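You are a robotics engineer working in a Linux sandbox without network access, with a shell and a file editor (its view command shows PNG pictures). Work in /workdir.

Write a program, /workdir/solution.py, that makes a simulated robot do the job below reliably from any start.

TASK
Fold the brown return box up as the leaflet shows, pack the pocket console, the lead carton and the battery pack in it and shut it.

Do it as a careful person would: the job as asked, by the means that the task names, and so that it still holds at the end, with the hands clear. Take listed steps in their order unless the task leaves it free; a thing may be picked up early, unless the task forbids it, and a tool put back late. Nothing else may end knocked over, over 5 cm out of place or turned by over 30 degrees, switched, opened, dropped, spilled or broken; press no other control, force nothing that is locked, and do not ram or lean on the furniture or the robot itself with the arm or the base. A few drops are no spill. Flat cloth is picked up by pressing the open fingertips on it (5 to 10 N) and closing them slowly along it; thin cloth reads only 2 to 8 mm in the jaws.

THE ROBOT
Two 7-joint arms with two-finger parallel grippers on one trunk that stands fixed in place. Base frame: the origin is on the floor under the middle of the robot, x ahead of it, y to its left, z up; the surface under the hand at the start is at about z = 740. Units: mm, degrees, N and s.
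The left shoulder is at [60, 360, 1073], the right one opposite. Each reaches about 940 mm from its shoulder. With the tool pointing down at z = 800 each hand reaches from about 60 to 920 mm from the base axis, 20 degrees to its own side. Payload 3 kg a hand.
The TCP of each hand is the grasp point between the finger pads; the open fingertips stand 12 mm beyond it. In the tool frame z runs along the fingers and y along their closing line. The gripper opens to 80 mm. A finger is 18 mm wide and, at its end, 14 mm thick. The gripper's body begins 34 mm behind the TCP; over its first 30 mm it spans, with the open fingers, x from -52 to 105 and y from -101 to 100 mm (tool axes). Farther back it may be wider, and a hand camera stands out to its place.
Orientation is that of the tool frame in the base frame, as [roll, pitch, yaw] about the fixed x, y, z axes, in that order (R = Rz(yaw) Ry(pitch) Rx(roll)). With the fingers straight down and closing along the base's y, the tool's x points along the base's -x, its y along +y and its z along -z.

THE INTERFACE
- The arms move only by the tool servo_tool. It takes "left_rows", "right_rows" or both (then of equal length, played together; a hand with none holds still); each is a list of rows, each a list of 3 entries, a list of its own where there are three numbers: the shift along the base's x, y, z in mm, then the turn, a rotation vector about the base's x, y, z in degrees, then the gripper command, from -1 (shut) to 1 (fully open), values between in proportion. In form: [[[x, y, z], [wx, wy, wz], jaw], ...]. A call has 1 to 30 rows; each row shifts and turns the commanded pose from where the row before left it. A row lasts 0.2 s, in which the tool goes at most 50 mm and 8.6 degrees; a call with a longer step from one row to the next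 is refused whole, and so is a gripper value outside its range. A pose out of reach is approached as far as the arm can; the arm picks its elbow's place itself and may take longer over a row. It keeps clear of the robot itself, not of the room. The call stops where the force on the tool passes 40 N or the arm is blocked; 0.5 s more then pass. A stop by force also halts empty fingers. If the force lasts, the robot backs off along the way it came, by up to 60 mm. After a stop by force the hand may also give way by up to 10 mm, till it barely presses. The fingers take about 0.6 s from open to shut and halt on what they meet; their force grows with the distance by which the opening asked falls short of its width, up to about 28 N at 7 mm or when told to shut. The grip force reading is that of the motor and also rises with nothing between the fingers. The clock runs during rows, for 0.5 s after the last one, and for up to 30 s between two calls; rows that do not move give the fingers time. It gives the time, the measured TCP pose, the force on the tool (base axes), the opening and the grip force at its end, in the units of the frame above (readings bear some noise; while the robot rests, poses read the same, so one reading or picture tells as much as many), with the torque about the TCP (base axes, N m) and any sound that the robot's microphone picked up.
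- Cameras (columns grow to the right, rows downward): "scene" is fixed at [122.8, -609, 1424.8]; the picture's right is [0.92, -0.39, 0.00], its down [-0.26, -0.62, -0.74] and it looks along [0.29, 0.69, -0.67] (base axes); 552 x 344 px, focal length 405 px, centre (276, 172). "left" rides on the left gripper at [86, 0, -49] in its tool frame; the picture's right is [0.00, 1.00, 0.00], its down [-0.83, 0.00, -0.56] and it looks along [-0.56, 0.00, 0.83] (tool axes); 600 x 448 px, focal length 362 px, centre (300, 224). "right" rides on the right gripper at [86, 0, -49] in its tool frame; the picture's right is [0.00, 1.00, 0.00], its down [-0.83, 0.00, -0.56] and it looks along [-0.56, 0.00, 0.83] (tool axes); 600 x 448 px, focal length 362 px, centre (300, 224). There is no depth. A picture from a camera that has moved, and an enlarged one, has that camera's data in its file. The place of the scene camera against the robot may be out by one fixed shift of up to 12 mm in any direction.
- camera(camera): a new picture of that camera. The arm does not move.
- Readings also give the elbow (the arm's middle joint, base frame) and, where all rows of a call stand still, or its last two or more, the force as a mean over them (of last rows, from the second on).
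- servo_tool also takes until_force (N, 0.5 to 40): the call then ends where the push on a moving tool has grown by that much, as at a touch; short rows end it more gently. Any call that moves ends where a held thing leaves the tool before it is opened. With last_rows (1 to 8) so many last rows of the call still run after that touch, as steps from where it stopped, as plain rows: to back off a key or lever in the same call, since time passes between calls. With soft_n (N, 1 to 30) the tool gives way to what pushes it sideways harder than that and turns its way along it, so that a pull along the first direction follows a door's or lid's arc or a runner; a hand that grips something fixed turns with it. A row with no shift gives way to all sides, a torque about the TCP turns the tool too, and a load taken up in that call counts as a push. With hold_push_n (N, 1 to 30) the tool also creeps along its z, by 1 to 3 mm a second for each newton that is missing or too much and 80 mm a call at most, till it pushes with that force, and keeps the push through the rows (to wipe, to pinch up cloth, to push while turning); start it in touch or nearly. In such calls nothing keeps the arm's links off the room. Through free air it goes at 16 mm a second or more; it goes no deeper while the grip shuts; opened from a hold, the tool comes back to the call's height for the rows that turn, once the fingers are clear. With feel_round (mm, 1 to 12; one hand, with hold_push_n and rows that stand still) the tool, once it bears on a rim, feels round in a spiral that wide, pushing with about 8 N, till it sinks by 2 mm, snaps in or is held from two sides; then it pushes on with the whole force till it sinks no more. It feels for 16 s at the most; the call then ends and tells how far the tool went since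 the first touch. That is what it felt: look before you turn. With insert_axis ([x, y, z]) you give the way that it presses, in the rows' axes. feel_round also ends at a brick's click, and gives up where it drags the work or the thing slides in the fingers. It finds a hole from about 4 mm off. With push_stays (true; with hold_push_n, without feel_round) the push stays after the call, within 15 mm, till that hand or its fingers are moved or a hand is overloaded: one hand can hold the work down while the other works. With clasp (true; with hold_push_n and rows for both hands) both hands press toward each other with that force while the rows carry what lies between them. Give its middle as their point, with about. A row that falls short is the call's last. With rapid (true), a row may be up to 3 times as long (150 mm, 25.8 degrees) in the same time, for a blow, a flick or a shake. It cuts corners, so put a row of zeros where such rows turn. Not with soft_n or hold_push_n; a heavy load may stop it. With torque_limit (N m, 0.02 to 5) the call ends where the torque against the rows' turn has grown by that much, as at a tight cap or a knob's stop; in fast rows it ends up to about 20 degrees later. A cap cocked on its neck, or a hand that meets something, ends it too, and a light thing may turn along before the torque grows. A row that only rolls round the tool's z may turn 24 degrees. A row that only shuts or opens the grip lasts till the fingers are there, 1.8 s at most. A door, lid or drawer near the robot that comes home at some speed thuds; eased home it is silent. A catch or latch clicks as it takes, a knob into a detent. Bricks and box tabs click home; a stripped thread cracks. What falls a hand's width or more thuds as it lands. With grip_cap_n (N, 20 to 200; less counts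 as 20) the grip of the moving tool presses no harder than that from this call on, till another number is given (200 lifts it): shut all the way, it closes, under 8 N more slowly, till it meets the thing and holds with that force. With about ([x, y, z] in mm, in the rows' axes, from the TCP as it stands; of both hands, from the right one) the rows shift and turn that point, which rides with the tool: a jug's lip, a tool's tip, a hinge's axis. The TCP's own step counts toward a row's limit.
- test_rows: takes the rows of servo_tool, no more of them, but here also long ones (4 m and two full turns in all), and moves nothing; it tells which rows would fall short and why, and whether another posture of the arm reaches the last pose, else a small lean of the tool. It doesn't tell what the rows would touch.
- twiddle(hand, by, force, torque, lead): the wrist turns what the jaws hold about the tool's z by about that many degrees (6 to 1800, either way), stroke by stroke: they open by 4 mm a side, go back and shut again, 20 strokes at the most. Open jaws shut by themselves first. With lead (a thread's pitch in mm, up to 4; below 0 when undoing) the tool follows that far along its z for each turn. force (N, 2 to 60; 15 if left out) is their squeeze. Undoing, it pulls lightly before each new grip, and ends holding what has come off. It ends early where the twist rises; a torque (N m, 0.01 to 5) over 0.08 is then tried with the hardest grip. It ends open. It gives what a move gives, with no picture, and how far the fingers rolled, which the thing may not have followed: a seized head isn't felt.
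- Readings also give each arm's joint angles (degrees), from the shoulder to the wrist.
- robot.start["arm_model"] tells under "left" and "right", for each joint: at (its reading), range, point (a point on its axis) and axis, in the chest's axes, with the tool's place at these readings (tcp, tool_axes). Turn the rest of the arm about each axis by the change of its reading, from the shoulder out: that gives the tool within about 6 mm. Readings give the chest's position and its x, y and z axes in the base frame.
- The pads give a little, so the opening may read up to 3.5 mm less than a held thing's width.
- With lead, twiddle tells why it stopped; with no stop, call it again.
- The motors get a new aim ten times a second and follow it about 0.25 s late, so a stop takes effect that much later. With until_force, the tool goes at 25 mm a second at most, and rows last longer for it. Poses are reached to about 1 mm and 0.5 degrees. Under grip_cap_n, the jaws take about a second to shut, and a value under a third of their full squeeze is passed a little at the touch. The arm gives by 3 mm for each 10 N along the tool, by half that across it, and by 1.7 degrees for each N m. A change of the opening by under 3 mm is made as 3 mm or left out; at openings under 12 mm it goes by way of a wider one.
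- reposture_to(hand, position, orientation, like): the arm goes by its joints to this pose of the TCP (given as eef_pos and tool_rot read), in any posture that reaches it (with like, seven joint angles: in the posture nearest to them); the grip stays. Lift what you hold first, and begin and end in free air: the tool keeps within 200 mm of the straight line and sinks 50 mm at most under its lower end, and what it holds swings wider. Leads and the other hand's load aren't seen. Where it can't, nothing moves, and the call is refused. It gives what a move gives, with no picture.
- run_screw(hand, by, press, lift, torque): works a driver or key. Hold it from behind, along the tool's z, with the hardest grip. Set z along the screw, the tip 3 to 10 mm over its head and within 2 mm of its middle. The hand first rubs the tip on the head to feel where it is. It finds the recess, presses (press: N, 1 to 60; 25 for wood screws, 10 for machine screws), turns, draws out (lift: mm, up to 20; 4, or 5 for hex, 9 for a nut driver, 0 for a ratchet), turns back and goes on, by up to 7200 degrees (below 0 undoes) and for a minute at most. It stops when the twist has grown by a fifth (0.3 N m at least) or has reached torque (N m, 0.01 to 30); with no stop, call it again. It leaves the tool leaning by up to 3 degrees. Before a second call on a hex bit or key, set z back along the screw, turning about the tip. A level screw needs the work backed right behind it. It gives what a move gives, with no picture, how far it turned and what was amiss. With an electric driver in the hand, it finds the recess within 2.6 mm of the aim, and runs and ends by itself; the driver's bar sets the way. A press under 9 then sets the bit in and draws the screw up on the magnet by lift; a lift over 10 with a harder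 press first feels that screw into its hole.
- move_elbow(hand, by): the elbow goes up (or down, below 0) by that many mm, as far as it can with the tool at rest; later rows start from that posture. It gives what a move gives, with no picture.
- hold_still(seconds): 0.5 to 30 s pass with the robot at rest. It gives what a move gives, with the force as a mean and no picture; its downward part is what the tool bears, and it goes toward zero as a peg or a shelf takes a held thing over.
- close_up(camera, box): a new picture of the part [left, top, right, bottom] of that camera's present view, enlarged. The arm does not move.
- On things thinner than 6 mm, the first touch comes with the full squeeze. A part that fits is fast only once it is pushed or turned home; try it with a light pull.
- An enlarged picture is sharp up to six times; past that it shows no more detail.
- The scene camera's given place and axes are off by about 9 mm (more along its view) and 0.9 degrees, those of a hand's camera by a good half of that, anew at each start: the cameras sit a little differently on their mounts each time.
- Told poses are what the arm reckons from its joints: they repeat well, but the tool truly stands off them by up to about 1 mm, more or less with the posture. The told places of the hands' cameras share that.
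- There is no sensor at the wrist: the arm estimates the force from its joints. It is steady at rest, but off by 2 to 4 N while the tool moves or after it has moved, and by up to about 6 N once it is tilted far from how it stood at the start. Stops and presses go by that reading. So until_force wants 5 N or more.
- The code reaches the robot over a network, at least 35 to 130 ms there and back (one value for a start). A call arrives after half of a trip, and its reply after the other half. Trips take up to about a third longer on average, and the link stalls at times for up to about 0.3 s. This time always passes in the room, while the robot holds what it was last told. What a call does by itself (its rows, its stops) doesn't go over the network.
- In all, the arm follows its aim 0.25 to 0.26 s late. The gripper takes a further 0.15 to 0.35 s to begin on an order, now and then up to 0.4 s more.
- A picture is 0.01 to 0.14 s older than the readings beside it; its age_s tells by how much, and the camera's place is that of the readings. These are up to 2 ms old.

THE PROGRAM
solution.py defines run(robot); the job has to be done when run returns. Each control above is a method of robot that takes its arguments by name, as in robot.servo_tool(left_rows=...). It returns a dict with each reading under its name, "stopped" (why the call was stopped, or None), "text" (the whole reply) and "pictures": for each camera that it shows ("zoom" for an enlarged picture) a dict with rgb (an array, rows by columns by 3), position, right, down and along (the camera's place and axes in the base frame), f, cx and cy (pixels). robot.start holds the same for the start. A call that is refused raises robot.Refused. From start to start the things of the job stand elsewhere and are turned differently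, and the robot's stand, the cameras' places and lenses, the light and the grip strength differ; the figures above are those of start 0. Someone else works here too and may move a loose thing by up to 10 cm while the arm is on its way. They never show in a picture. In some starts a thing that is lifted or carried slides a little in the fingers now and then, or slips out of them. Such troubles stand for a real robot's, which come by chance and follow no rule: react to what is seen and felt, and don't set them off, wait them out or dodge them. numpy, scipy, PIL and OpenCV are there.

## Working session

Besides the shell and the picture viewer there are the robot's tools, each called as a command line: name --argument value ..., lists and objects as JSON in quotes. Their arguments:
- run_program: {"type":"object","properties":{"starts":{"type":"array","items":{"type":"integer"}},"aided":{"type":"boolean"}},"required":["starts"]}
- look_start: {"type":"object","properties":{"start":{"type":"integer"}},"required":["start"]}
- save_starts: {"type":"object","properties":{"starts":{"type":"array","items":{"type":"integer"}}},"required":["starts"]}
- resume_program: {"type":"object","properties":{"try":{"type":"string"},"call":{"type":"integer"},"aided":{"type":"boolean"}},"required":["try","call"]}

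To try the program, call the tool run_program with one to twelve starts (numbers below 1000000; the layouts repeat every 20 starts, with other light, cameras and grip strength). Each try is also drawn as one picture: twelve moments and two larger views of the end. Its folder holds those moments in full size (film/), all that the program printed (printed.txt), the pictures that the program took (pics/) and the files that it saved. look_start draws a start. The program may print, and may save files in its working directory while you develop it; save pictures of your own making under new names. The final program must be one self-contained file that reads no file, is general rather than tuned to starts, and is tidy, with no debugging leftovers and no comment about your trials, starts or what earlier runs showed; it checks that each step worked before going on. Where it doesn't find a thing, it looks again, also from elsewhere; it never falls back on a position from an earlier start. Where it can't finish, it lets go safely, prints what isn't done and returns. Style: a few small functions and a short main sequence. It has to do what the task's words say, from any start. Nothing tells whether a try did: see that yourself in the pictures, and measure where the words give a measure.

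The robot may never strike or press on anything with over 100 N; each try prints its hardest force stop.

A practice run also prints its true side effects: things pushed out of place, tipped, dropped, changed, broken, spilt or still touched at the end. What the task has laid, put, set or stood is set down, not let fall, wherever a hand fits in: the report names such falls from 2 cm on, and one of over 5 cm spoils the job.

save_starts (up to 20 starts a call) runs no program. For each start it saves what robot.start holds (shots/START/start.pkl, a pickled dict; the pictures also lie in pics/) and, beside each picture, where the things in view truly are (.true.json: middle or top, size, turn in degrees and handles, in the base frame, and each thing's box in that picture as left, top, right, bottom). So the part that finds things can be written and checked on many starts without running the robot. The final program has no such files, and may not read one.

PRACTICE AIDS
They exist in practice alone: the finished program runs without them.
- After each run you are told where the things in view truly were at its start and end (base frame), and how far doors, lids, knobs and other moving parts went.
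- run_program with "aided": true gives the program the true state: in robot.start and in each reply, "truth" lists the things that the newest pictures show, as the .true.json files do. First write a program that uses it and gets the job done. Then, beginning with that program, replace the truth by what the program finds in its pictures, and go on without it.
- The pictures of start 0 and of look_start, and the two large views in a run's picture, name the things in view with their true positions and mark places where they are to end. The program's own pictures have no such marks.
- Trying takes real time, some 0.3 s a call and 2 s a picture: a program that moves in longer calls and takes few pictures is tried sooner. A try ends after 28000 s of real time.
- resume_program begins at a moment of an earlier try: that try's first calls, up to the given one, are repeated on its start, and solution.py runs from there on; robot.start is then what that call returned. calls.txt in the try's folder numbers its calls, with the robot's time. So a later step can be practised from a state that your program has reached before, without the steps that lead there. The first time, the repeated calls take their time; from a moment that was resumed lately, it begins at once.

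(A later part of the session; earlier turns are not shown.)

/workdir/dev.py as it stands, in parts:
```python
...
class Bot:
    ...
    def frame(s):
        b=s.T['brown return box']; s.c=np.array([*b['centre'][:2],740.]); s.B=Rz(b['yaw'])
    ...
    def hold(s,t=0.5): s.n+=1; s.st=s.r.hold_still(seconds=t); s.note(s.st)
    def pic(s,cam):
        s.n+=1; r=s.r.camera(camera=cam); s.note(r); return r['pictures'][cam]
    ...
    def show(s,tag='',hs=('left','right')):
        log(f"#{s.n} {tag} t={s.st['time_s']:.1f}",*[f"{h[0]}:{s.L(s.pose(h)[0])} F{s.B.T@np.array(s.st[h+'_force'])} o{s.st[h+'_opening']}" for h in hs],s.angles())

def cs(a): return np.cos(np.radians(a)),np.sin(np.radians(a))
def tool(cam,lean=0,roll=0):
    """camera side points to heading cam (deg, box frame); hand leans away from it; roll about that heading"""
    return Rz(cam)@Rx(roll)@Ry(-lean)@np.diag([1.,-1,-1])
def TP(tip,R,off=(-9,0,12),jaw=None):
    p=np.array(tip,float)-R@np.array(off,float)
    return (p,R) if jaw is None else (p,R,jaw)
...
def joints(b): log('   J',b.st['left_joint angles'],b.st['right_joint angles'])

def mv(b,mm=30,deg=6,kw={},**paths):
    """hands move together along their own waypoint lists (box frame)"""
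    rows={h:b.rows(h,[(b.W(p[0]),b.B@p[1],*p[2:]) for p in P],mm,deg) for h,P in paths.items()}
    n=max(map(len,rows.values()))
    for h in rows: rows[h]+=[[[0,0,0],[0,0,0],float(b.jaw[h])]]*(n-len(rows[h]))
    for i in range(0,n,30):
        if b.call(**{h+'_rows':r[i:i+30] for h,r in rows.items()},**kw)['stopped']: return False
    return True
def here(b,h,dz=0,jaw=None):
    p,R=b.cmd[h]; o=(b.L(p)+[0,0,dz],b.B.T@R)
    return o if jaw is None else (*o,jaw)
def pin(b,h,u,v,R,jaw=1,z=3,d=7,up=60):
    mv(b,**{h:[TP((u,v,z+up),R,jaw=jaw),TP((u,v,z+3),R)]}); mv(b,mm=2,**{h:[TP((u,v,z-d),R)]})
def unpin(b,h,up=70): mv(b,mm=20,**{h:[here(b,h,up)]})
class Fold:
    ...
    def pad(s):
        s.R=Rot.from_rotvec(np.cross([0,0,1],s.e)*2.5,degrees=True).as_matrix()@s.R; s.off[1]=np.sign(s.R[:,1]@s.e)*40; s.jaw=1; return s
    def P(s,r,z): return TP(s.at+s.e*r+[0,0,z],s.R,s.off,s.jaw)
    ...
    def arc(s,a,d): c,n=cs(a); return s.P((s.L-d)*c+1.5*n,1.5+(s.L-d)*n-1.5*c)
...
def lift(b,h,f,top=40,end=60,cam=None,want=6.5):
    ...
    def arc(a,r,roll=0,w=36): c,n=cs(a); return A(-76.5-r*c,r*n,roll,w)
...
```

```bash
cd /workdir; ./l2 170 | grep -v lifted[123]; ./pm 4 2 1
```

```text
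/workdir/runs/039_start5
#1 start t=344.9 l:[-45.6 349.  127.8] F[ 0.6 -0.1 -1.4] o0.0 r:[ 28.2 196.6  17.3] F[-0.2 -1.8 14.2] o79.8 fl=53 | [427.0, 0.0, 742.
#5 pinned t=349.8 l:[-45.5 348.9 127.7] F[ 0.6  0.5 -1.4] o0.0 r:[-61.4 187.   17.3] F[-1.8 -3.  21.2] o79.5 fl=53 | [427.0, 0.0, 742
#12 preload9 2.5 t=361.4 l:[ 93.4 213.2  16.9] F[9.5 0.1 1.7] o80.1 r:[-61.5 187.1  17.3] F[-1.9 -2.7 21.3] o79.5 fl=53 | [427.0, 0.0
#20 lifted40 t=367.7 l:[ 85.6 214.2  40.5] F[ 9.8  0.5 -1.1] o80.1 wR=33 fl=53 | [427.0, 1.0, 742.0] y1.0 t0
#22 released t=369.7 l:[105.6 212.   17.3] F[-3.   0.3  3.5] o79.5 wR=11 fl=53 | [427.0, 1.0, 742.0] y1.0 t0
#23 raised t=373.5 l:[ 73.4 212.8  49.1] F[ 4.4  0.5 -3. ] o80.1 wR=58 fl=53 | [427.0, 1.0, 742.0] y1.0 t0
#23 both t=373.5 l:[ 73.4 212.8  49.1] F[ 4.4  0.5 -3. ] o80.1 r:[-62.  187.4  17.1] F[-3.  -2.3 20.8] o79.5 wR=58 fl=53 | [427.0, 1.0, 742
#26 far rest t=377.6 l:[117.4 210.8 125.3] F[-1.4  0.4 -1.7] o80.1 r:[-58.2 187.8 107.8] F[ 0.3 -0.9  0.3] o79.5 wR=26 fl=53 | [427.0, 0.0,
#29 pinned t=383.1 l:[  1.  213.2  17.5] F[-4.4 -0.5 29.9] o79.8 r:[-162.1  196.8  113.8] F[0.  1.5 2.5] o0.0 wR=26 fl=53 | [427.0, 0.0, 74
#35 preload9 0.7 t=390.6 l:[  1.1 213.2  17.5] F[-4.   0.1 29.6] o79.8 r:[-146.9  196.3   14.3] F[-8.5 -0.7  6.8] o0.0 wR=26 fl=53 | [427.0
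#43 lifted40 t=397.0 r:[-139.8  196.8   36.2] F[-8.2 -1.3  0.9] o0.0 wL=31 wR=26 fl=53 | [427.0, 1.0, 742.0] y0.0 t0
#45 released t=399.0 r:[-161.2  196.6   14.9] F[0.6 1.6 3.8] o0.0 wL=10 wR=26 fl=53 | [427.0, 1.0, 742.0] y0.0 t0
#46 raised t=402.9 r:[-129.   196.7   47.8] F[-4.6 -0.   2.9] o0.0 wL=55 wR=26 fl=53 | [427.0, 1.0, 742.0] y0.0 t0
#49 near rest t=406.4 l:[  0.7 212.5 109.2] F[-0.6  0.9 -2.2] o80.1 r:[-166.7  195.4   73.2] F[1.4 2.9 1.8] o0.0 wL=24 wR=26 fl=53 | [427.0
#52 sq60 t=413.9 l:[124.6 212.6  37.7] F[5.  0.8 0.2] o20.2 r:[-127.5  201.5   43.8] F[-3.4  0.9  2.2] o0.0 wL=56 wR=61 fl=53 | [428.0, 1.0
#54 sq120 t=417.1 l:[ 90.  212.7  38.6] F[2.3 0.7 1.5] o20.2 r:[-91.5 201.7  46.4] F[-0.6  2.1  5.5] o0.0 wL=140 wR=53 fl=53 | [396.0, -1.0
#56 sq150 t=419.2 l:[ 76.  212.4  26.7] F[ 0.4 -0.2  0.8] o20.2 r:[-77.9 201.   33.6] F[-0.2  1.8  2.4] o0.0 wL=74 wR=27 fl=53 | [376.0, -1
#58 held t=426.0 l:[ 75.9 212.4  26.4] F[ 0.4 -0.1  0.9] o20.2 r:[-77.9 201.   33.7] F[-0.1  1.7  2.3] o0.0 wL=74 wR=27 fl=53 | [376.0, -10
#63 rest t=429.6 l:[135.2 212.9 116.4] F[ 0.9 -1.3  0.3] o20.2 r:[-137.7  201.4  123.8] F[1.2 0.9 1.7] o0.0 wL=74 wR=27 fl=53 | [376.0, -10.0, 742.0] y6.0 t0
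   J [-40.1, 46.0, 59.6, 112.4, -31.8, 71.6, 38.2] [81.3, 24.5, -8.9, 124.0, 77.2, 12.2, 89.3]
   J [-100.7, 29.0, 110.2, 155.1, -41.3, 44.0, 45.3] [54.2, 33.5, -44.0, 146.2, 111.4, 118.9, 15.6]
[434.0, 261.4, 921.2] [179.8, -0.2, -179.2]
```

```bash
cd /workdir; f=$(ls runs/039_start5/pics/*right.png | tail -1); python3 -c "
import cv2,sys
im=cv2.imread('$f'); cv2.imwrite('tmp/m.png',cv2.resize(im,None,fx=1.6,fy=1.6))"; cat ${f%.png}.json
```

```text
{"position": [428.6, -155.7, 991.6], "right": [0.9999, 0.0148, -0.0027], "down": [0.0036, -0.4122, -0.9111], "along": [-0.0146, 0.911, -0.4122], "f": 361.6, "cx": 300.0, "cy": 224.0, "age_s": 0.083}
```

View /workdir/tmp/m.png

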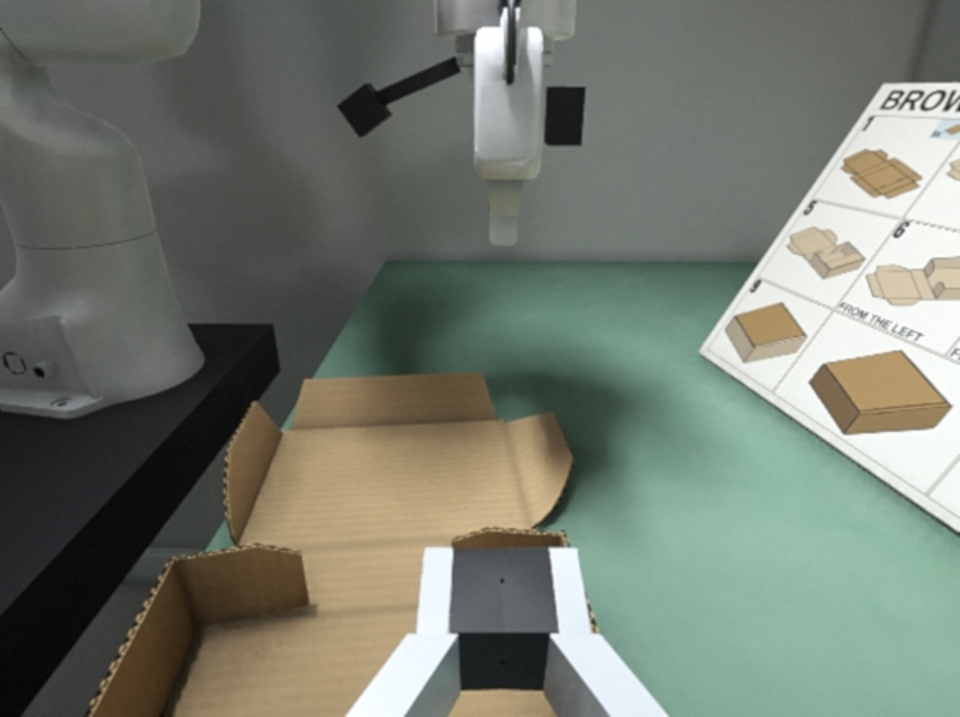

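```bash
cd /workdir; cat > solution.py <<'E'
import sys; sys.path.insert(0,'/workdir')
from dev import *
RL=tool(-90,30); RR=tool(90,30)
def run(robot):
    b=Bot(robot); b.pic('scene'); b.frame(); b.show('start')
    b.cmd['right']=(b.cmd['right'][0]-[0,0,5],b.cmd['right'][1])
    unpin(b,'right',100); b.pic('scene'); b.frame()
    fR=Fold((91.5,215),0,45,RL).pad(); fL=Fold((-91.5,195),180,45,RR)
    mv(b,right=[fL.P(55,100)]); mv(b,left=[TP((0,300,150),RL)]); pin(b,'left',0,215,RL,up=80); b.show('pinned')
    lift(b,'right',fL,cam='scene'); mv(b,mm=15,right=[fL.P(60,40),fL.P(60,100)]); unpin(b,'left',100)
    b.pic('scene'); b.frame(); b.show('near rest')
    mv(b,left=[fR.P(60,100)]); pin(b,'right',-55,185,RR,d=8,up=80); b.show('pinned')
    lift(b,'left',fR,cam='scene'); mv(b,mm=15,left=[fR.P(60,40),fR.P(60,70)])
    fR=Fold((91.5,215),0,45,tool(180,20),gap=20)
    mv(b,left=[fR.P(60,70),fR.P(56,10)])
    for A in (np.arange(15,61,15),np.arange(70,121,10),np.arange(130,151,10),[156]):
        mv(b,mm=6,left=[fR.arc(a,9) for a in A]); b.pic('scene'); b.show(f'far{A[-1]}')
    mv(b,mm=15,right=[TP((-55,175,60),RR),TP((-150,175,60),RR,jaw=-1),fL.P(56,60),fL.P(56,8)])
    for A in (np.arange(15,61,15),np.arange(70,121,10),np.arange(130,151,10),[156]):
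        mv(b,mm=6,right=[fL.arc(a,9) for a in A]); b.pic('scene'); b.show(f'near{A[-1]}')
    b.hold(6); b.pic('scene'); b.show('held')
    A=np.arange(140,69,-10); mv(b,mm=10,left=[fR.arc(a,9) for a in A],right=[fL.arc(a,9) for a in A])
    mv(b,left=[fR.P(30,110)],right=[fL.P(30,110)]); b.pic('scene'); b.pic('left'); b.pic('right'); b.show('rest'); joints(b)
E
```

```text
(no output)
```

resume_program --try "runs/038_start5" --call 223 --aided true

```text
start 5: the program ran to its end; ended at 443 s after 71 calls; force stops 0; side effects: none; picture: runs/040_start5/film.png
truly, at the start (base frame, mm): brown return box middle [469.0, 63.0, 741.0], turned -12.0 degrees; pocket console middle [431.0, -269.0, 757.0], turned -72.0 degrees; brown return box inside top [469.0, 65.0, 743.0], turned -12.0 degrees; lead carton middle [518.0, -245.0, 758.0], turned -79.0 degrees; battery pack middle [600.0, -223.0, 756.0], turned -69.0 degrees; order board middle [508.0, -248.0, 744.0], turned -75.0 degrees; brown return box front wall middle [448.0, -37.0, 741.0], turned to -0.0 degrees (shut 90.0, open 0.0); brown return box back wall middle [491.0, 163.0, 741.0], turned to -0.0 degrees (shut 90.0, open 0.0); brown return box right side middle [589.0, 38.0, 741.0], turned to 0.0 degrees (shut 90.0, open 0.0); brown return box wall top middle [442.0, -65.0, 741.0], turned to -0.0 degrees (shut 90.0, open 0.0); brown return box left side middle [350.0, 89.0, 741.0], turned to 0.0 degrees (shut 90.0, open 0.0); brown return box right front ear middle [567.0, -62.0, 741.0], turned to -0.0 degrees (shut 90.0, open 0.0); brown return box right back ear middle [610.0, 137.0, 741.0], turned to 0.0 degrees (shut 90.0, open 0.0); brown return box inner wall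 middle [436.0, -93.0, 741.0], turned to -0.0 degrees (shut 90.0, open 0.0); brown return box left front ear middle [328.0, -11.0, 741.0], turned to -0.0 degrees (shut 90.0, open 0.0); brown return box left back ear middle [371.0, 188.0, 741.0], turned to 0.0 degrees (shut 90.0, open 0.0)
truly, at the end (base frame, mm): brown return box middle [447.0, 6.0, 742.0], turned -5.0 degrees; brown return box right lid wing middle [552.0, 200.0, 761.0], turned to 99.0 degrees (shut 90.0, open 0.0); brown return box left lid wing middle [353.0, 216.0, 747.0], turned to 17.5 degrees (shut 90.0, open 0.0); brown return box lid middle [463.0, 204.0, 741.0], turned to 0.0 degrees (shut 90.0, open 0.0); brown return box lid flap middle [469.0, 288.0, 758.0], turned to 52.8 degrees (shut 90.0, open 0.0); brown return box right back ear middle [521.0, 79.0, 767.0], turned to 78.4 degrees (shut 90.0, open 0.0); brown return box left back ear middle [385.0, 89.0, 767.0], turned to 80.3 degrees (shut 90.0, open 0.0); brown return box back wall middle [455.0, 108.0, 742.0], turned to -0.0 degrees (shut 90.0, open 0.0); box leaflet middle [797.0, 230.0, 873.0], turned -75.0 degrees
truly, parts that move: brown return box front wall turns from 90 (shut) to 0 (open) degrees: -0 at the start, -0 to -0 on the way, -0 at the end; brown return box back wall turns from 90 (shut) to 0 (open) degrees: -0 at the start, -0 to -0 on the way, -0 at the end; brown return box right side turns from 90 (shut) to 0 (open) degrees: 0 at the start, 0 to 0 on the way, 0 at the end; brown return box wall top turns from 90 (shut) to 0 (open) degrees: -0 at the start, -0 to 83.8 on the way, 83.8 at the end; brown return box left side turns from 90 (shut) to 0 (open) degrees: 0 at the start, 0 to 89.9 on the way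, 89.9 at the end; brown return box right front ear turns from 90 (shut) to 0 (open) degrees: -0 at the start, -0 to -0 on the way, -0 at the end; brown return box right back ear turns from 90 (shut) to 0 (open) degrees: 0 at the start, 0 to 78.4 on the way, 78.4 at the end; brown return box inner wall turns from 90 (shut) to 0 (open) degrees: -0 at the start, -0 to 95.3 on the way, 95.3 at the end
```

```bash
cd /workdir; ./l2 190 | grep -v lifted[123]; ./pm 4 2 1
```

```text
/workdir/runs/040_start5
#1 start t=344.9 l:[-45.6 349.  127.8] F[ 0.6 -0.1 -1.4] o0.0 r:[ 28.2 196.6  17.3] F[-0.2 -1.8 14.2] o79.8 fl=53 | [427.0, 0.0, 742.0] y0.0 t0
#7 pinned t=357.0 l:[  1.4 213.2  17.7] F[-4.8 -0.3 27.3] o79.8 r:[-162.2  197.   113. ] F[2.5 1.5 2.9] o0.0 fl=53 | [427.0, 0.0, 742.0] y0.0 t0
#12 preload7 0.1 t=363.1 l:[  1.6 213.2  17.7] F[-2.1  0.6 29.7] o79.8 r:[-149.6  196.6   14.4] F[-10.5  -1.7   8.6] o0.0 fl=53 | [427.0, 0.0, 742.0] y0.0 t0
#20 lifted40 t=369.5 r:[-142.   196.7   37.3] F[-8.9  0.8  2.5] o0.0 wL=33 fl=53 | [427.0, 0.0, 742.0] y0.0 t0
#22 released t=371.5 r:[-160.5  197.7   14.6] F[-0.4  1.5  2.1] o0.0 wL=11 fl=53 | [427.0, 0.0, 742.0] y0.0 t0
#23 raised t=375.3 r:[-129.2  196.9   45.6] F[-3.9  2.   0. ] o0.0 wL=60 fl=53 | [427.0, 0.0, 742.0] y0.0 t0
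#26 near rest t=379.4 l:[  1.1 212.9 108.8] F[-0.9  0.8 -1.4] o80.1 r:[-166.8  197.   113.2] F[0.4 0.4 1.3] o0.0 wL=27 fl=53 | [427.0, 0.0, 742.0] y0.0 t0
#29 pinned t=385.1 l:[112.6 212.5 114.7] F[ 0.3  1.7 -1.5] o80.1 r:[-56.6 187.6  17.3] F[-3.6 -0.5 19.9] o80.1 fl=53 | [427.0, 0.0, 742.0] y0.0 t0
#34 preload7 2.8 t=391.1 l:[ 96.5 213.2  16.9] F[10.6  0.4  4.2] o80.1 r:[-56.7 187.7  17.2] F[-4.1 -0.5 20.8] o80.1 fl=53 | [427.0, 0.0, 742.0] y0.0 t0
#42 lifted40 t=397.5 l:[ 87.4 213.8  42.2] F[ 9.6  2.4 -0.6] o80.1 wR=35 fl=53 | [427.0, 0.0, 742.0] y0.0 t0
#44 released t=399.5 l:[105.4 212.7  17.6] F[-1.8  1.   3.4] o79.8 wR=12 fl=53 | [427.0, 0.0, 742.0] y0.0 t0
#45 raised t=403.3 l:[ 73.4 212.8  49.2] F[ 2.8  1.1 -2.8] o80.1 wR=63 fl=53 | [427.0, 0.0, 742.0] y0.0 t0
#49 far60 t=412.3 l:[124.  214.1  38.4] F[ 2.9 -0.6 -1.9] o19.6 r:[-57.8 188.   17.3] F[-5.1 -0.4 20.8] o80.1 wR=61 fl=53 | [427.0, 0.0, 742.0] y0.0 t0
#51 far120 t=415.4 l:[ 88.6 213.9  41. ] F[ 4.7 -0.4  1.3] o19.6 r:[-57.7 188.   17.3] F[-5.1 -0.4 21.5] o80.1 wR=120 fl=53 | [427.0, 0.0, 742.0] y0.0 t0
#53 far150 t=417.4 l:[ 75.2 214.   28.8] F[ 3.7 -1.1  3.7] o19.9 r:[-57.7 188.   17.3] F[-5.1 -0.5 21. ] o80.1 wR=150 fl=53 | [427.0, 0.0, 742.0] y0.0 t0
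#55 far156 t=418.5 l:[ 73.2 213.7  25.7] F[2.7 0.1 3.5] o19.6 r:[-57.7 188.   17.3] F[-5.4 -0.5 21.4] o80.1 wR=156 fl=53 | [427.0, 0.0, 742.0] y0.0 t0
#58 near60 t=425.6 l:[ 74.  214.2  25.5] F[3.8 1.4 3.2] o19.6 r:[-129.4  197.9   45.8] F[-4.3  1.4  2.6] o0.0 wL=45 wR=160 fl=53 | [434.0, 0.0, 742.0] y0.0 t0
#60 near120 t=428.8 l:[ 72.6 214.3  25.2] F[1.5 1.1 3.8] o19.6 r:[-90.3 196.9  46.3] F[ 0.4 -0.6  3.5] o0.0 wL=18 wR=165 fl=53 | [439.0, -1.0, 742.0] y0.0 t0
#62 near150 t=430.8 l:[ 72.5 214.3  25.2] F[1.4 1.  4. ] o19.6 r:[-77.2 196.5  34.1] F[0.2 1.9 2.3] o0.0 wL=18 wR=165 fl=53 | [439.0, -1.0, 742.0] y0.0 t0
#64 near156 t=431.8 l:[ 72.5 214.3  25.2] F[1.4 1.  4. ] o19.6 r:[-75.1 197.2  31.4] F[0.7 0.6 2. ] o0.0 wL=18 wR=165 fl=53 | [439.0, -1.0, 742.0] y0.0 t0
#66 held t=438.6 l:[ 72.5 214.3  25.2] F[1.5 0.7 3.7] o19.6 r:[-75.3 197.1  31.3] F[0.8 0.7 2. ] o0.0 wL=18 wR=165 fl=53 | [439.0, -1.0, 742.0] y0.0 t0
#71 rest t=442.4 l:[134.5 214.2 117. ] F[0.5 0.1 0.3] o19.6 r:[-137.4  196.6  122.7] F[0.3 2.1 3.5] o0.0 wL=18 wR=99 fl=53 | [447.0, 6.0, 742.0] y-5.0 t0
   J [-37.3, 39.6, 55.5, 116.0, -29.2, 64.2, 35.3] [65.9, 24.2, 7.1, 125.4, 69.5, 6.3, 93.8]
```

```bash
cd /workdir; cat > solution.py <<'E'
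import sys; sys.path.insert(0,'/workdir')
from dev import *
RL=tool(-90,30); RR=tool(90,30)
def run(robot):
    b=Bot(robot); b.pic('scene'); b.frame(); b.show('start')
    fL=Fold((-91.5,195),180,45,RR); H=tool(-90,20)
    G=lambda z,j:TP((91.5,210,z),H,(0,0,0),j)
    mv(b,left=[G(100,0),G(33,0)],right=[fL.P(56,110)]); mv(b,left=[G(33,-1)]); mv(b,mm=2,left=[G(28,-1)]); b.pic('scene'); b.show('holding')
    mv(b,mm=15,right=[fL.P(56,60),fL.P(56,2)])
    for A in (np.arange(5,61,11),np.arange(70,121,10),np.arange(130,151,10)):
        mv(b,mm=6,right=[fL.arc(a,9) for a in A]); b.pic('scene'); b.show(f'near{A[-1]}')
    b.hold(5); b.pic('scene'); b.show('held')
    A=np.arange(140,69,-10); mv(b,mm=10,right=[fL.arc(a,9) for a in A])
    mv(b,right=[fL.P(30,110)],left=[G(33,-1)]); mv(b,left=[G(33,0)]); mv(b,left=[G(120,0)]); b.pic('scene'); b.pic('left'); b.pic('right'); b.show('rest'); joints(b)
E
```

```text
(no output)
```

resume_program --try "runs/040_start5" --call 294 --aided true

```text
start 5: the program ran to its end; ended at 474 s after 21 calls; force stops 0; side effects: none; picture: runs/041_start5/film.png
truly, at the start (base frame, mm): brown return box middle [469.0, 63.0, 741.0], turned -12.0 degrees; pocket console middle [431.0, -269.0, 757.0], turned -72.0 degrees; brown return box inside top [469.0, 65.0, 743.0], turned -12.0 degrees; lead carton middle [518.0, -245.0, 758.0], turned -79.0 degrees; battery pack middle [600.0, -223.0, 756.0], turned -69.0 degrees; order board middle [508.0, -248.0, 744.0], turned -75.0 degrees; brown return box front wall middle [448.0, -37.0, 741.0], turned to -0.0 degrees (shut 90.0, open 0.0); brown return box back wall middle [491.0, 163.0, 741.0], turned to -0.0 degrees (shut 90.0, open 0.0); brown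 return box right side middle [589.0, 38.0, 741.0], turned to 0.0 degrees (shut 90.0, open 0.0); brown return box wall top middle [442.0, -65.0, 741.0], turned to -0.0 degrees (shut 90.0, open 0.0); brown return box left side middle [350.0, 89.0, 741.0], turned to 0.0 degrees (shut 90.0, open 0.0); brown return box right front ear middle [567.0, -62.0, 741.0], turned to -0.0 degrees (shut 90.0, open 0.0); brown return box right back ear middle [610.0, 137.0, 741.0], turned to 0.0 degrees (shut 90.0, open 0.0); brown return box inner wall middle [436.0, -93.0, 741.0], turned to -0.0 degrees (shut 90.0, open 0.0); brown return box left front ear middle [328.0, -11.0, 741.0], turned to -0.0 degrees (shut 90.0, open 0.0); brown return box left back ear middle [371.0, 188.0, 741.0], turned to 0.0 degrees (shut 90.0, open 0.0)
truly, at the end (base frame, mm): brown return box right lid wing middle [556.0, 199.0, 761.0], turned to 90.0 degrees (shut 90.0, open 0.0); brown return box left lid wing middle [371.0, 215.0, 761.0], turned to 84.7 degrees (shut 90.0, open 0.0); brown return box lid middle [464.0, 204.0, 742.0], turned to -0.0 degrees (shut 90.0, open 0.0); brown return box lid flap middle [471.0, 288.0, 758.0], turned to 52.8 degrees (shut 90.0, open 0.0); brown return box left back ear middle [386.0, 89.0, 767.0], turned to 80.3 degrees (shut 90.0, open 0.0); brown return box back wall middle [456.0, 107.0, 742.0], turned to 0.0 degrees (shut 90.0, open 0.0); box leaflet middle [797.0, 230.0, 873.0], turned -75.0 degrees
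truly, parts that move: brown return box front wall turns from 90 (shut) to 0 (open) degrees: -0 at the start, -0 to -0 on the way, -0 at the end; brown return box back wall turns from 90 (shut) to 0 (open) degrees: -0 at the start, -0 to -0 on the way, 0 at the end; brown return box right side turns from 90 (shut) to 0 (open) degrees: 0 at the start, 0 to 0 on the way, 0 at the end; brown return box wall top turns from 90 (shut) to 0 (open) degrees: -0 at the start, -0 to -0 on the way, -0 at the end; brown return box left side turns from 90 (shut) to 0 (open) degrees: 0 at the start, 0 to 89.9 on the way, 89.9 at the end; brown return box right front ear turns from 90 (shut) to 0 (open) degrees: -0 at the start, -0 to -0 on the way, -0 at the end; brown return box right back ear turns from 90 (shut) to 0 (open) degrees: 0 at the start, 0 to 0 on the way, 0 at the end; brown return box inner wall turns from 90 (shut) to 0 (open) degrees: -0 at the start, -0 to 95.3 on the way, 95.3 at the end
```

```bash
cd /workdir; ./l2 190 | grep -v lifted[123]; ./pm 3 3 .8
```

```text
/workdir/runs/041_start5
#1 start t=442.9 l:[ 95.7 217.  117. ] F[ 0.7 -0.6  0.5] o19.6 r:[-173.1  176.6  123.6] F[0.3 2.1 2.8] o0.0 wL=18 wR=99 fl=53 | [447.0, 6.0, 742.0] y-5.0 t0
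#5 holding t=450.1 l:[ 92.  210.8  33.3] F[-4.2  1.2 13.3] o2.8 r:[-162.1  196.6  125. ] F[-1.1  0.3  2.2] o0.0 wL=18 wR=90 fl=53 | [447.0, 5.0, 742.0] y-5.0 t0
#8 near60 t=456.0 l:[ 93.8 211.3  33.4] F[ 0.8  1.5 11.5] o2.8 r:[-126.7  197.2   46.9] F[-5.4 -0.5  2.6] o0.0 wL=56 wR=92 fl=53 | [449.0, 6.0, 744.0] y-5.0 t2
#10 near120 t=459.2 l:[ 93.9 211.3  33.4] F[ 1.2  1.4 11.4] o2.8 r:[-91.  196.9  48. ] F[-2.4  1.5  2.2] o0.0 wL=114 wR=91 fl=53 | [450.0, 5.0, 743.0] y-5.0 t1
#12 near150 t=461.2 l:[ 93.9 211.3  33.4] F[ 0.8  1.  11.6] o2.8 r:[-77.4 197.2  35.9] F[-4.1  1.   1.5] o0.0 wL=144 wR=91 fl=53 | [450.0, 5.0, 743.0] y-5.0 t1
#14 held t=467.1 l:[ 93.9 211.3  33.4] F[ 1.3  1.  11. ] o2.8 r:[-77.1 197.2  35.8] F[-4.   1.3  1.5] o0.0 wL=145 wR=91 fl=53 | [450.0, 5.0, 743.0] y-5.0 t1
#21 rest t=473.2 l:[ 92.4 211.1 120.6] F[ 0.1  2.2 -1.2] o39.8 r:[-135.7  196.7  124.9] F[-0.   2.6  2.4] o0.0 wL=85 wR=90 fl=53 | [450.0, 5.0, 743.0] y-5.0 t1
   J [-42.7, 26.8, 53.8, 135.6, -3.2, 26.7, 95.6] [67.1, 27.5, 2.7, 120.3, 64.4, 7.3, 101.8]
```

```bash
cd /workdir; cat >> dev.py <<'E'
def chain(bw,lid,fl=None,s=143,r=20):
    """point on the outer face of the lid (s from its hinge) or of the flap (r from its hinge)"""
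    p=np.array([76.5,1.5])+51*np.array(cs(bw))+s*np.array(cs(bw+lid)); a=bw+lid
    if fl is not None: a+=fl; p=p+r*np.array(cs(a))
    return p+1.5*np.array(cs(a-90))
E
cat > solution.py <<'E'
import sys; sys.path.insert(0,'/workdir')
from dev import *
def run(robot):
    b=Bot(robot); b.pic('scene'); b.frame(); b.show('start')
    def Lp(p,lean,jaw=0): return TP((0,*p),tool(-90,lean),(9,0,12),jaw)
    mv(b,right=[here(b,'right',30),TP((0,-74,150),tool(90,40)),TP((0,-74,100),tool(90,60))]); pin(b,'right',0,-74,tool(90,60),jaw=.5,z=54,d=7,up=30); b.show('pinned')
    mv(b,left=[here(b,'left',20),Lp((320,110),40),Lp((310,18),40)])
    mv(b,mm=5,left=[Lp(chain(0,0,80),40)]); b.pic('scene'); b.show('touch')
    for A in ((5,10,15),(20,30),(40,50),(60,70),(80,86),(90,)):
        mv(b,mm=10,deg=4,left=[Lp(chain(a,min(a/2,10),80),40-a*.6) for a in A]); b.pic('scene'); b.show(f'bw{A[-1]}')
    b.hold(5); b.pic('scene'); b.show('held')
    mv(b,mm=15,deg=5,left=[Lp(chain(a,10,r,r=25),40-a*.6) for a,r in ((80,75),(70,70),(60,60),(50,50))]+[Lp((260,200),30)]); b.pic('scene'); b.show('rest')
    mv(b,left=[Lp((260,120),70),Lp(chain(40,0,s=60),70)]); b.pic('scene'); b.show('behind')
    for A in (((55,5,70),(70,5,66)),((80,8,62),(90,10,55)),((91,25,42),),((91,35,35),),((91,45,26),),((91,55,16),),((91,65,8),)):
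        mv(b,mm=6,deg=3,left=[Lp(chain(w,l,s=60),e) for w,l,e in A]); b.pic('scene'); b.show(f'close{A[-1]}')
    joints(b); b.pic('left'); b.pic('right')
E
```

```text
(no output)
```

resume_program --try "runs/041_start5" --call 315 --aided true

```text
start 5: the program ran to its end; ended at 497 s after 16 calls; force stops 0; side effects: parcel roll is still touched; picture: runs/042_start5/film.png
truly, at the start (base frame, mm): brown return box middle [469.0, 63.0, 741.0], turned -12.0 degrees; pocket console middle [431.0, -269.0, 757.0], turned -72.0 degrees; brown return box inside top [469.0, 65.0, 743.0], turned -12.0 degrees; lead carton middle [518.0, -245.0, 758.0], turned -79.0 degrees; battery pack middle [600.0, -223.0, 756.0], turned -69.0 degrees; order board middle [508.0, -248.0, 744.0], turned -75.0 degrees; brown return box front wall middle [448.0, -37.0, 741.0], turned to -0.0 degrees (shut 90.0, open 0.0); brown return box back wall middle [491.0, 163.0, 741.0], turned to -0.0 degrees (shut 90.0, open 0.0); brown return box right side middle [589.0, 38.0, 741.0], turned to 0.0 degrees (shut 90.0, open 0.0); brown return box wall top middle [442.0, -65.0, 741.0], turned to -0.0 degrees (shut 90.0, open 0.0); brown return box left side middle [350.0, 89.0, 741.0], turned to 0.0 degrees (shut 90.0, open 0.0); brown return box right front ear middle [567.0, -62.0, 741.0], turned to -0.0 degrees (shut 90.0, open 0.0); brown return box right back ear middle [610.0, 137.0, 741.0], turned to 0.0 degrees (shut 90.0, open 0.0); brown return box inner wall middle [436.0, -93.0, 741.0], turned to -0.0 degrees (shut 90.0, open 0.0); brown return box left front ear middle [328.0, -11.0, 741.0], turned to -0.0 degrees (shut 90.0, open 0.0);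 brown return box left back ear middle [371.0, 188.0, 741.0], turned to 0.0 degrees (shut 90.0, open 0.0)
truly, at the end (base frame, mm): brown return box middle [447.0, 6.0, 742.0], turned -5.0 degrees; brown return box inside top [447.0, 8.0, 743.0], turned -5.0 degrees; brown return box wall top middle [441.0, -67.0, 793.0], turned to 84.0 degrees (shut 90.0, open 0.0); brown return box front wall middle [441.0, -70.0, 767.0], turned to 90.2 degrees (shut 90.0, open 0.0); brown return box inner wall middle [441.0, -63.0, 768.0], turned to 95.2 degrees (shut 90.0, open 0.0); brown return box right side middle [544.0, -2.0, 767.0], turned to 89.4 degrees (shut 90.0, open 0.0); brown return box left side middle [351.0, 14.0, 767.0], turned to 89.9 degrees (shut 90.0, open 0.0); brown return box right back ear middle [522.0, 79.0, 767.0], turned to 78.7 degrees (shut 90.0, open 0.0); brown return box left back ear middle [386.0, 89.0, 767.0], turned to 80.3 degrees (shut 90.0, open 0.0); order board middle [508.0, -248.0, 744.0], turned -75.0 degrees; brown return box back wall middle [456.0, 108.0, 742.0], turned to -0.0 degrees (shut 90.0, open 0.0); brown return box lid middle [464.0, 204.0, 752.0], turned to 8.5 degrees (shut 90.0, open 0.0); brown return box right lid wing middle [556.0, 196.0, 772.0], turned to 90.0 degrees (shut 90.0, open 0.0); brown return box left lid wing middle [371.0, 212.0, 772.0], turned to 84.6 degrees (shut 90.0, open 0.0); brown return box lid flap middle [471.0, 284.0, 781.0], turned to 53.0 degrees (shut 90.0, open 0.0); box leaflet middle [797.0, 230.0, 873.0], turned -75.0 degrees
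truly, parts that move: brown return box front wall turns from 90 (shut) to 0 (open) degrees: -0 at the start, -0 to 90.2 on the way, 90.2 at the end; brown return box back wall turns from 90 (shut) to 0 (open) degrees: -0 at the start, -0 to 14.1 on the way, -0 at the end; brown return box right side turns from 90 (shut) to 0 (open) degrees: 0 at the start, 0 to 89.4 on the way, 89.4 at the end; brown return box wall top turns from 90 (shut) to 0 (open) degrees: -0 at the start, -0 to 84 on the way, 84 at the end; brown return box left side turns from 90 (shut) to 0 (open) degrees: 0 at the start, 0 to 89.9 on the way, 89.9 at the end; brown return box right front ear turns from 90 (shut) to 0 (open) degrees: -0 at the start, -0 to -0 on the way, -0 at the end; brown return box right back ear turns from 90 (shut) to 0 (open) degrees: 0 at the start, 0 to 78.7 on the way, 78.7 at the end; brown return box inner wall turns from 90 (shut) to 0 (open) degrees: -0 at the start, -0 to 95.2 on the way, 95.2 at the end
```

```bash
cd /workdir; ./l2 220; ./pm 4 2 1
```

```text
/workdir/runs/042_start5
#1 start t=473.7 l:[ 91.6 211.8 120.3] F[ 0.5  2.  -1.4] o39.8 r:[-135.8  197.9  125.1] F[-0.1  1.9  2.3] o0.0 wL=85 wR=90 fl=53 | [447.0, 5.0, 742.0] y-5.0 t0
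#4 pinned t=481.0 l:[ 91.5 211.9 120.5] F[-0.7  1.2 -0.8] o39.8 r:[  2.2 -79.9  67.3] F[ 1.4  0.  24.3] o59.9 wL=85 wR=90 fl=53 | [447.0, 5.0, 741.0] y-5.0 t0
#7 touch t=486.0 l:[  0.6 290.4  24.5] F[-1.   1.8 -1.5] o39.8 r:[  1.7 -81.   67.1] F[ 2.8 -0.3 23.2] o60.2 bw=2 lid=2 wL=85 wR=90 fl=54 | [447.0, 5.0, 741.0] y-5.0 t0
#9 bw15 t=488.6 l:[  0.  269.2  95.4] F[ 0.2  3.8 -2.2] o39.8 r:[  1.7 -81.2  67.1] F[ 0.5 -1.8 24.6] o60.2 bw=14 lid=14 wL=85 wR=90 fl=54 | [447.0, 5.0, 742.0] y-5.0 t0
#11 bw30 t=490.9 l:[  0.2 234.4 144.7] F[-1.   2.3 -1.7] o39.8 r:[  1.7 -80.9  67.1] F[ 2.  -0.8 22.9] o60.2 bw=13 lid=29 wL=85 wR=90 fl=73 | [447.0, 5.0, 742.0] y-5.0 t0
#13 bw50 t=493.3 l:[  0.  177.5 188.9] F[ 0.3  0.7 -0.6] o39.8 r:[  1.7 -80.5  67.1] F[ 2.5  0.  22.1] o59.9 lid=8 wL=85 wR=90 fl=53 | [447.0, 6.0, 742.0] y-5.0 t0
#15 bw70 t=495.9 l:[  1.7 110.6 210.6] F[ 0.6  1.2 -0.1] o39.8 r:[  1.7 -80.6  67.1] F[ 1.4  0.7 22.4] o59.9 lid=8 wL=85 wR=90 fl=53 | [447.0, 6.0, 742.0] y-5.0 t0
  OFF left [ 1.4 58.9 -0.2] time_s: 496.9
left_eef_pos: [458.0, 115.0, 950.8]
left_tool_rot: [179.7, 1.4, -95.6]
left_force: [0.8, 1.2, -0.2]
left_ft_torque: [-0.04, 0.19, -0.03]
left_opening: 39.8
left_finger_force: 0.1
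left_joint angles: [-132.2, 2.8, 164.1, 141.3, -2.8, 42.4, 118.4]
left_elbow: [119.1, 328.0, 1393.0]
left hand out of reach, approached as far as the arm can: row 1 (row 1: joint 3, 7 at its end (1 is at the shoulder); short by 10.0 mm and 2.0 degrees)
right_eef_pos: [441.7, -75.4, 807.1]
right_tool_rot: [-180.0, -60.7, 85.2]
right_force: [1.7, 0.2, 22.5]
right_ft_torque: [-0.36, 0.12, -0.11]
right_opening: 59.9
right_finger_force: 0.6
right_joint angles: [33.7, 23.1, -10.3, 142.7, 110.7, 58.2, 17.3]
right_elbow: [234.1, -262.0, 1332.1]
left joints allow a turn about the tool's z of: [320.0, 0.0]
chest position: [-0.3, -0.0, 1073.0]
chest axes: [[1.0, 0.0, 0.0003], [0.0, 1.0, 0.0], [-0.0003, 0.0, 1.0]]
```

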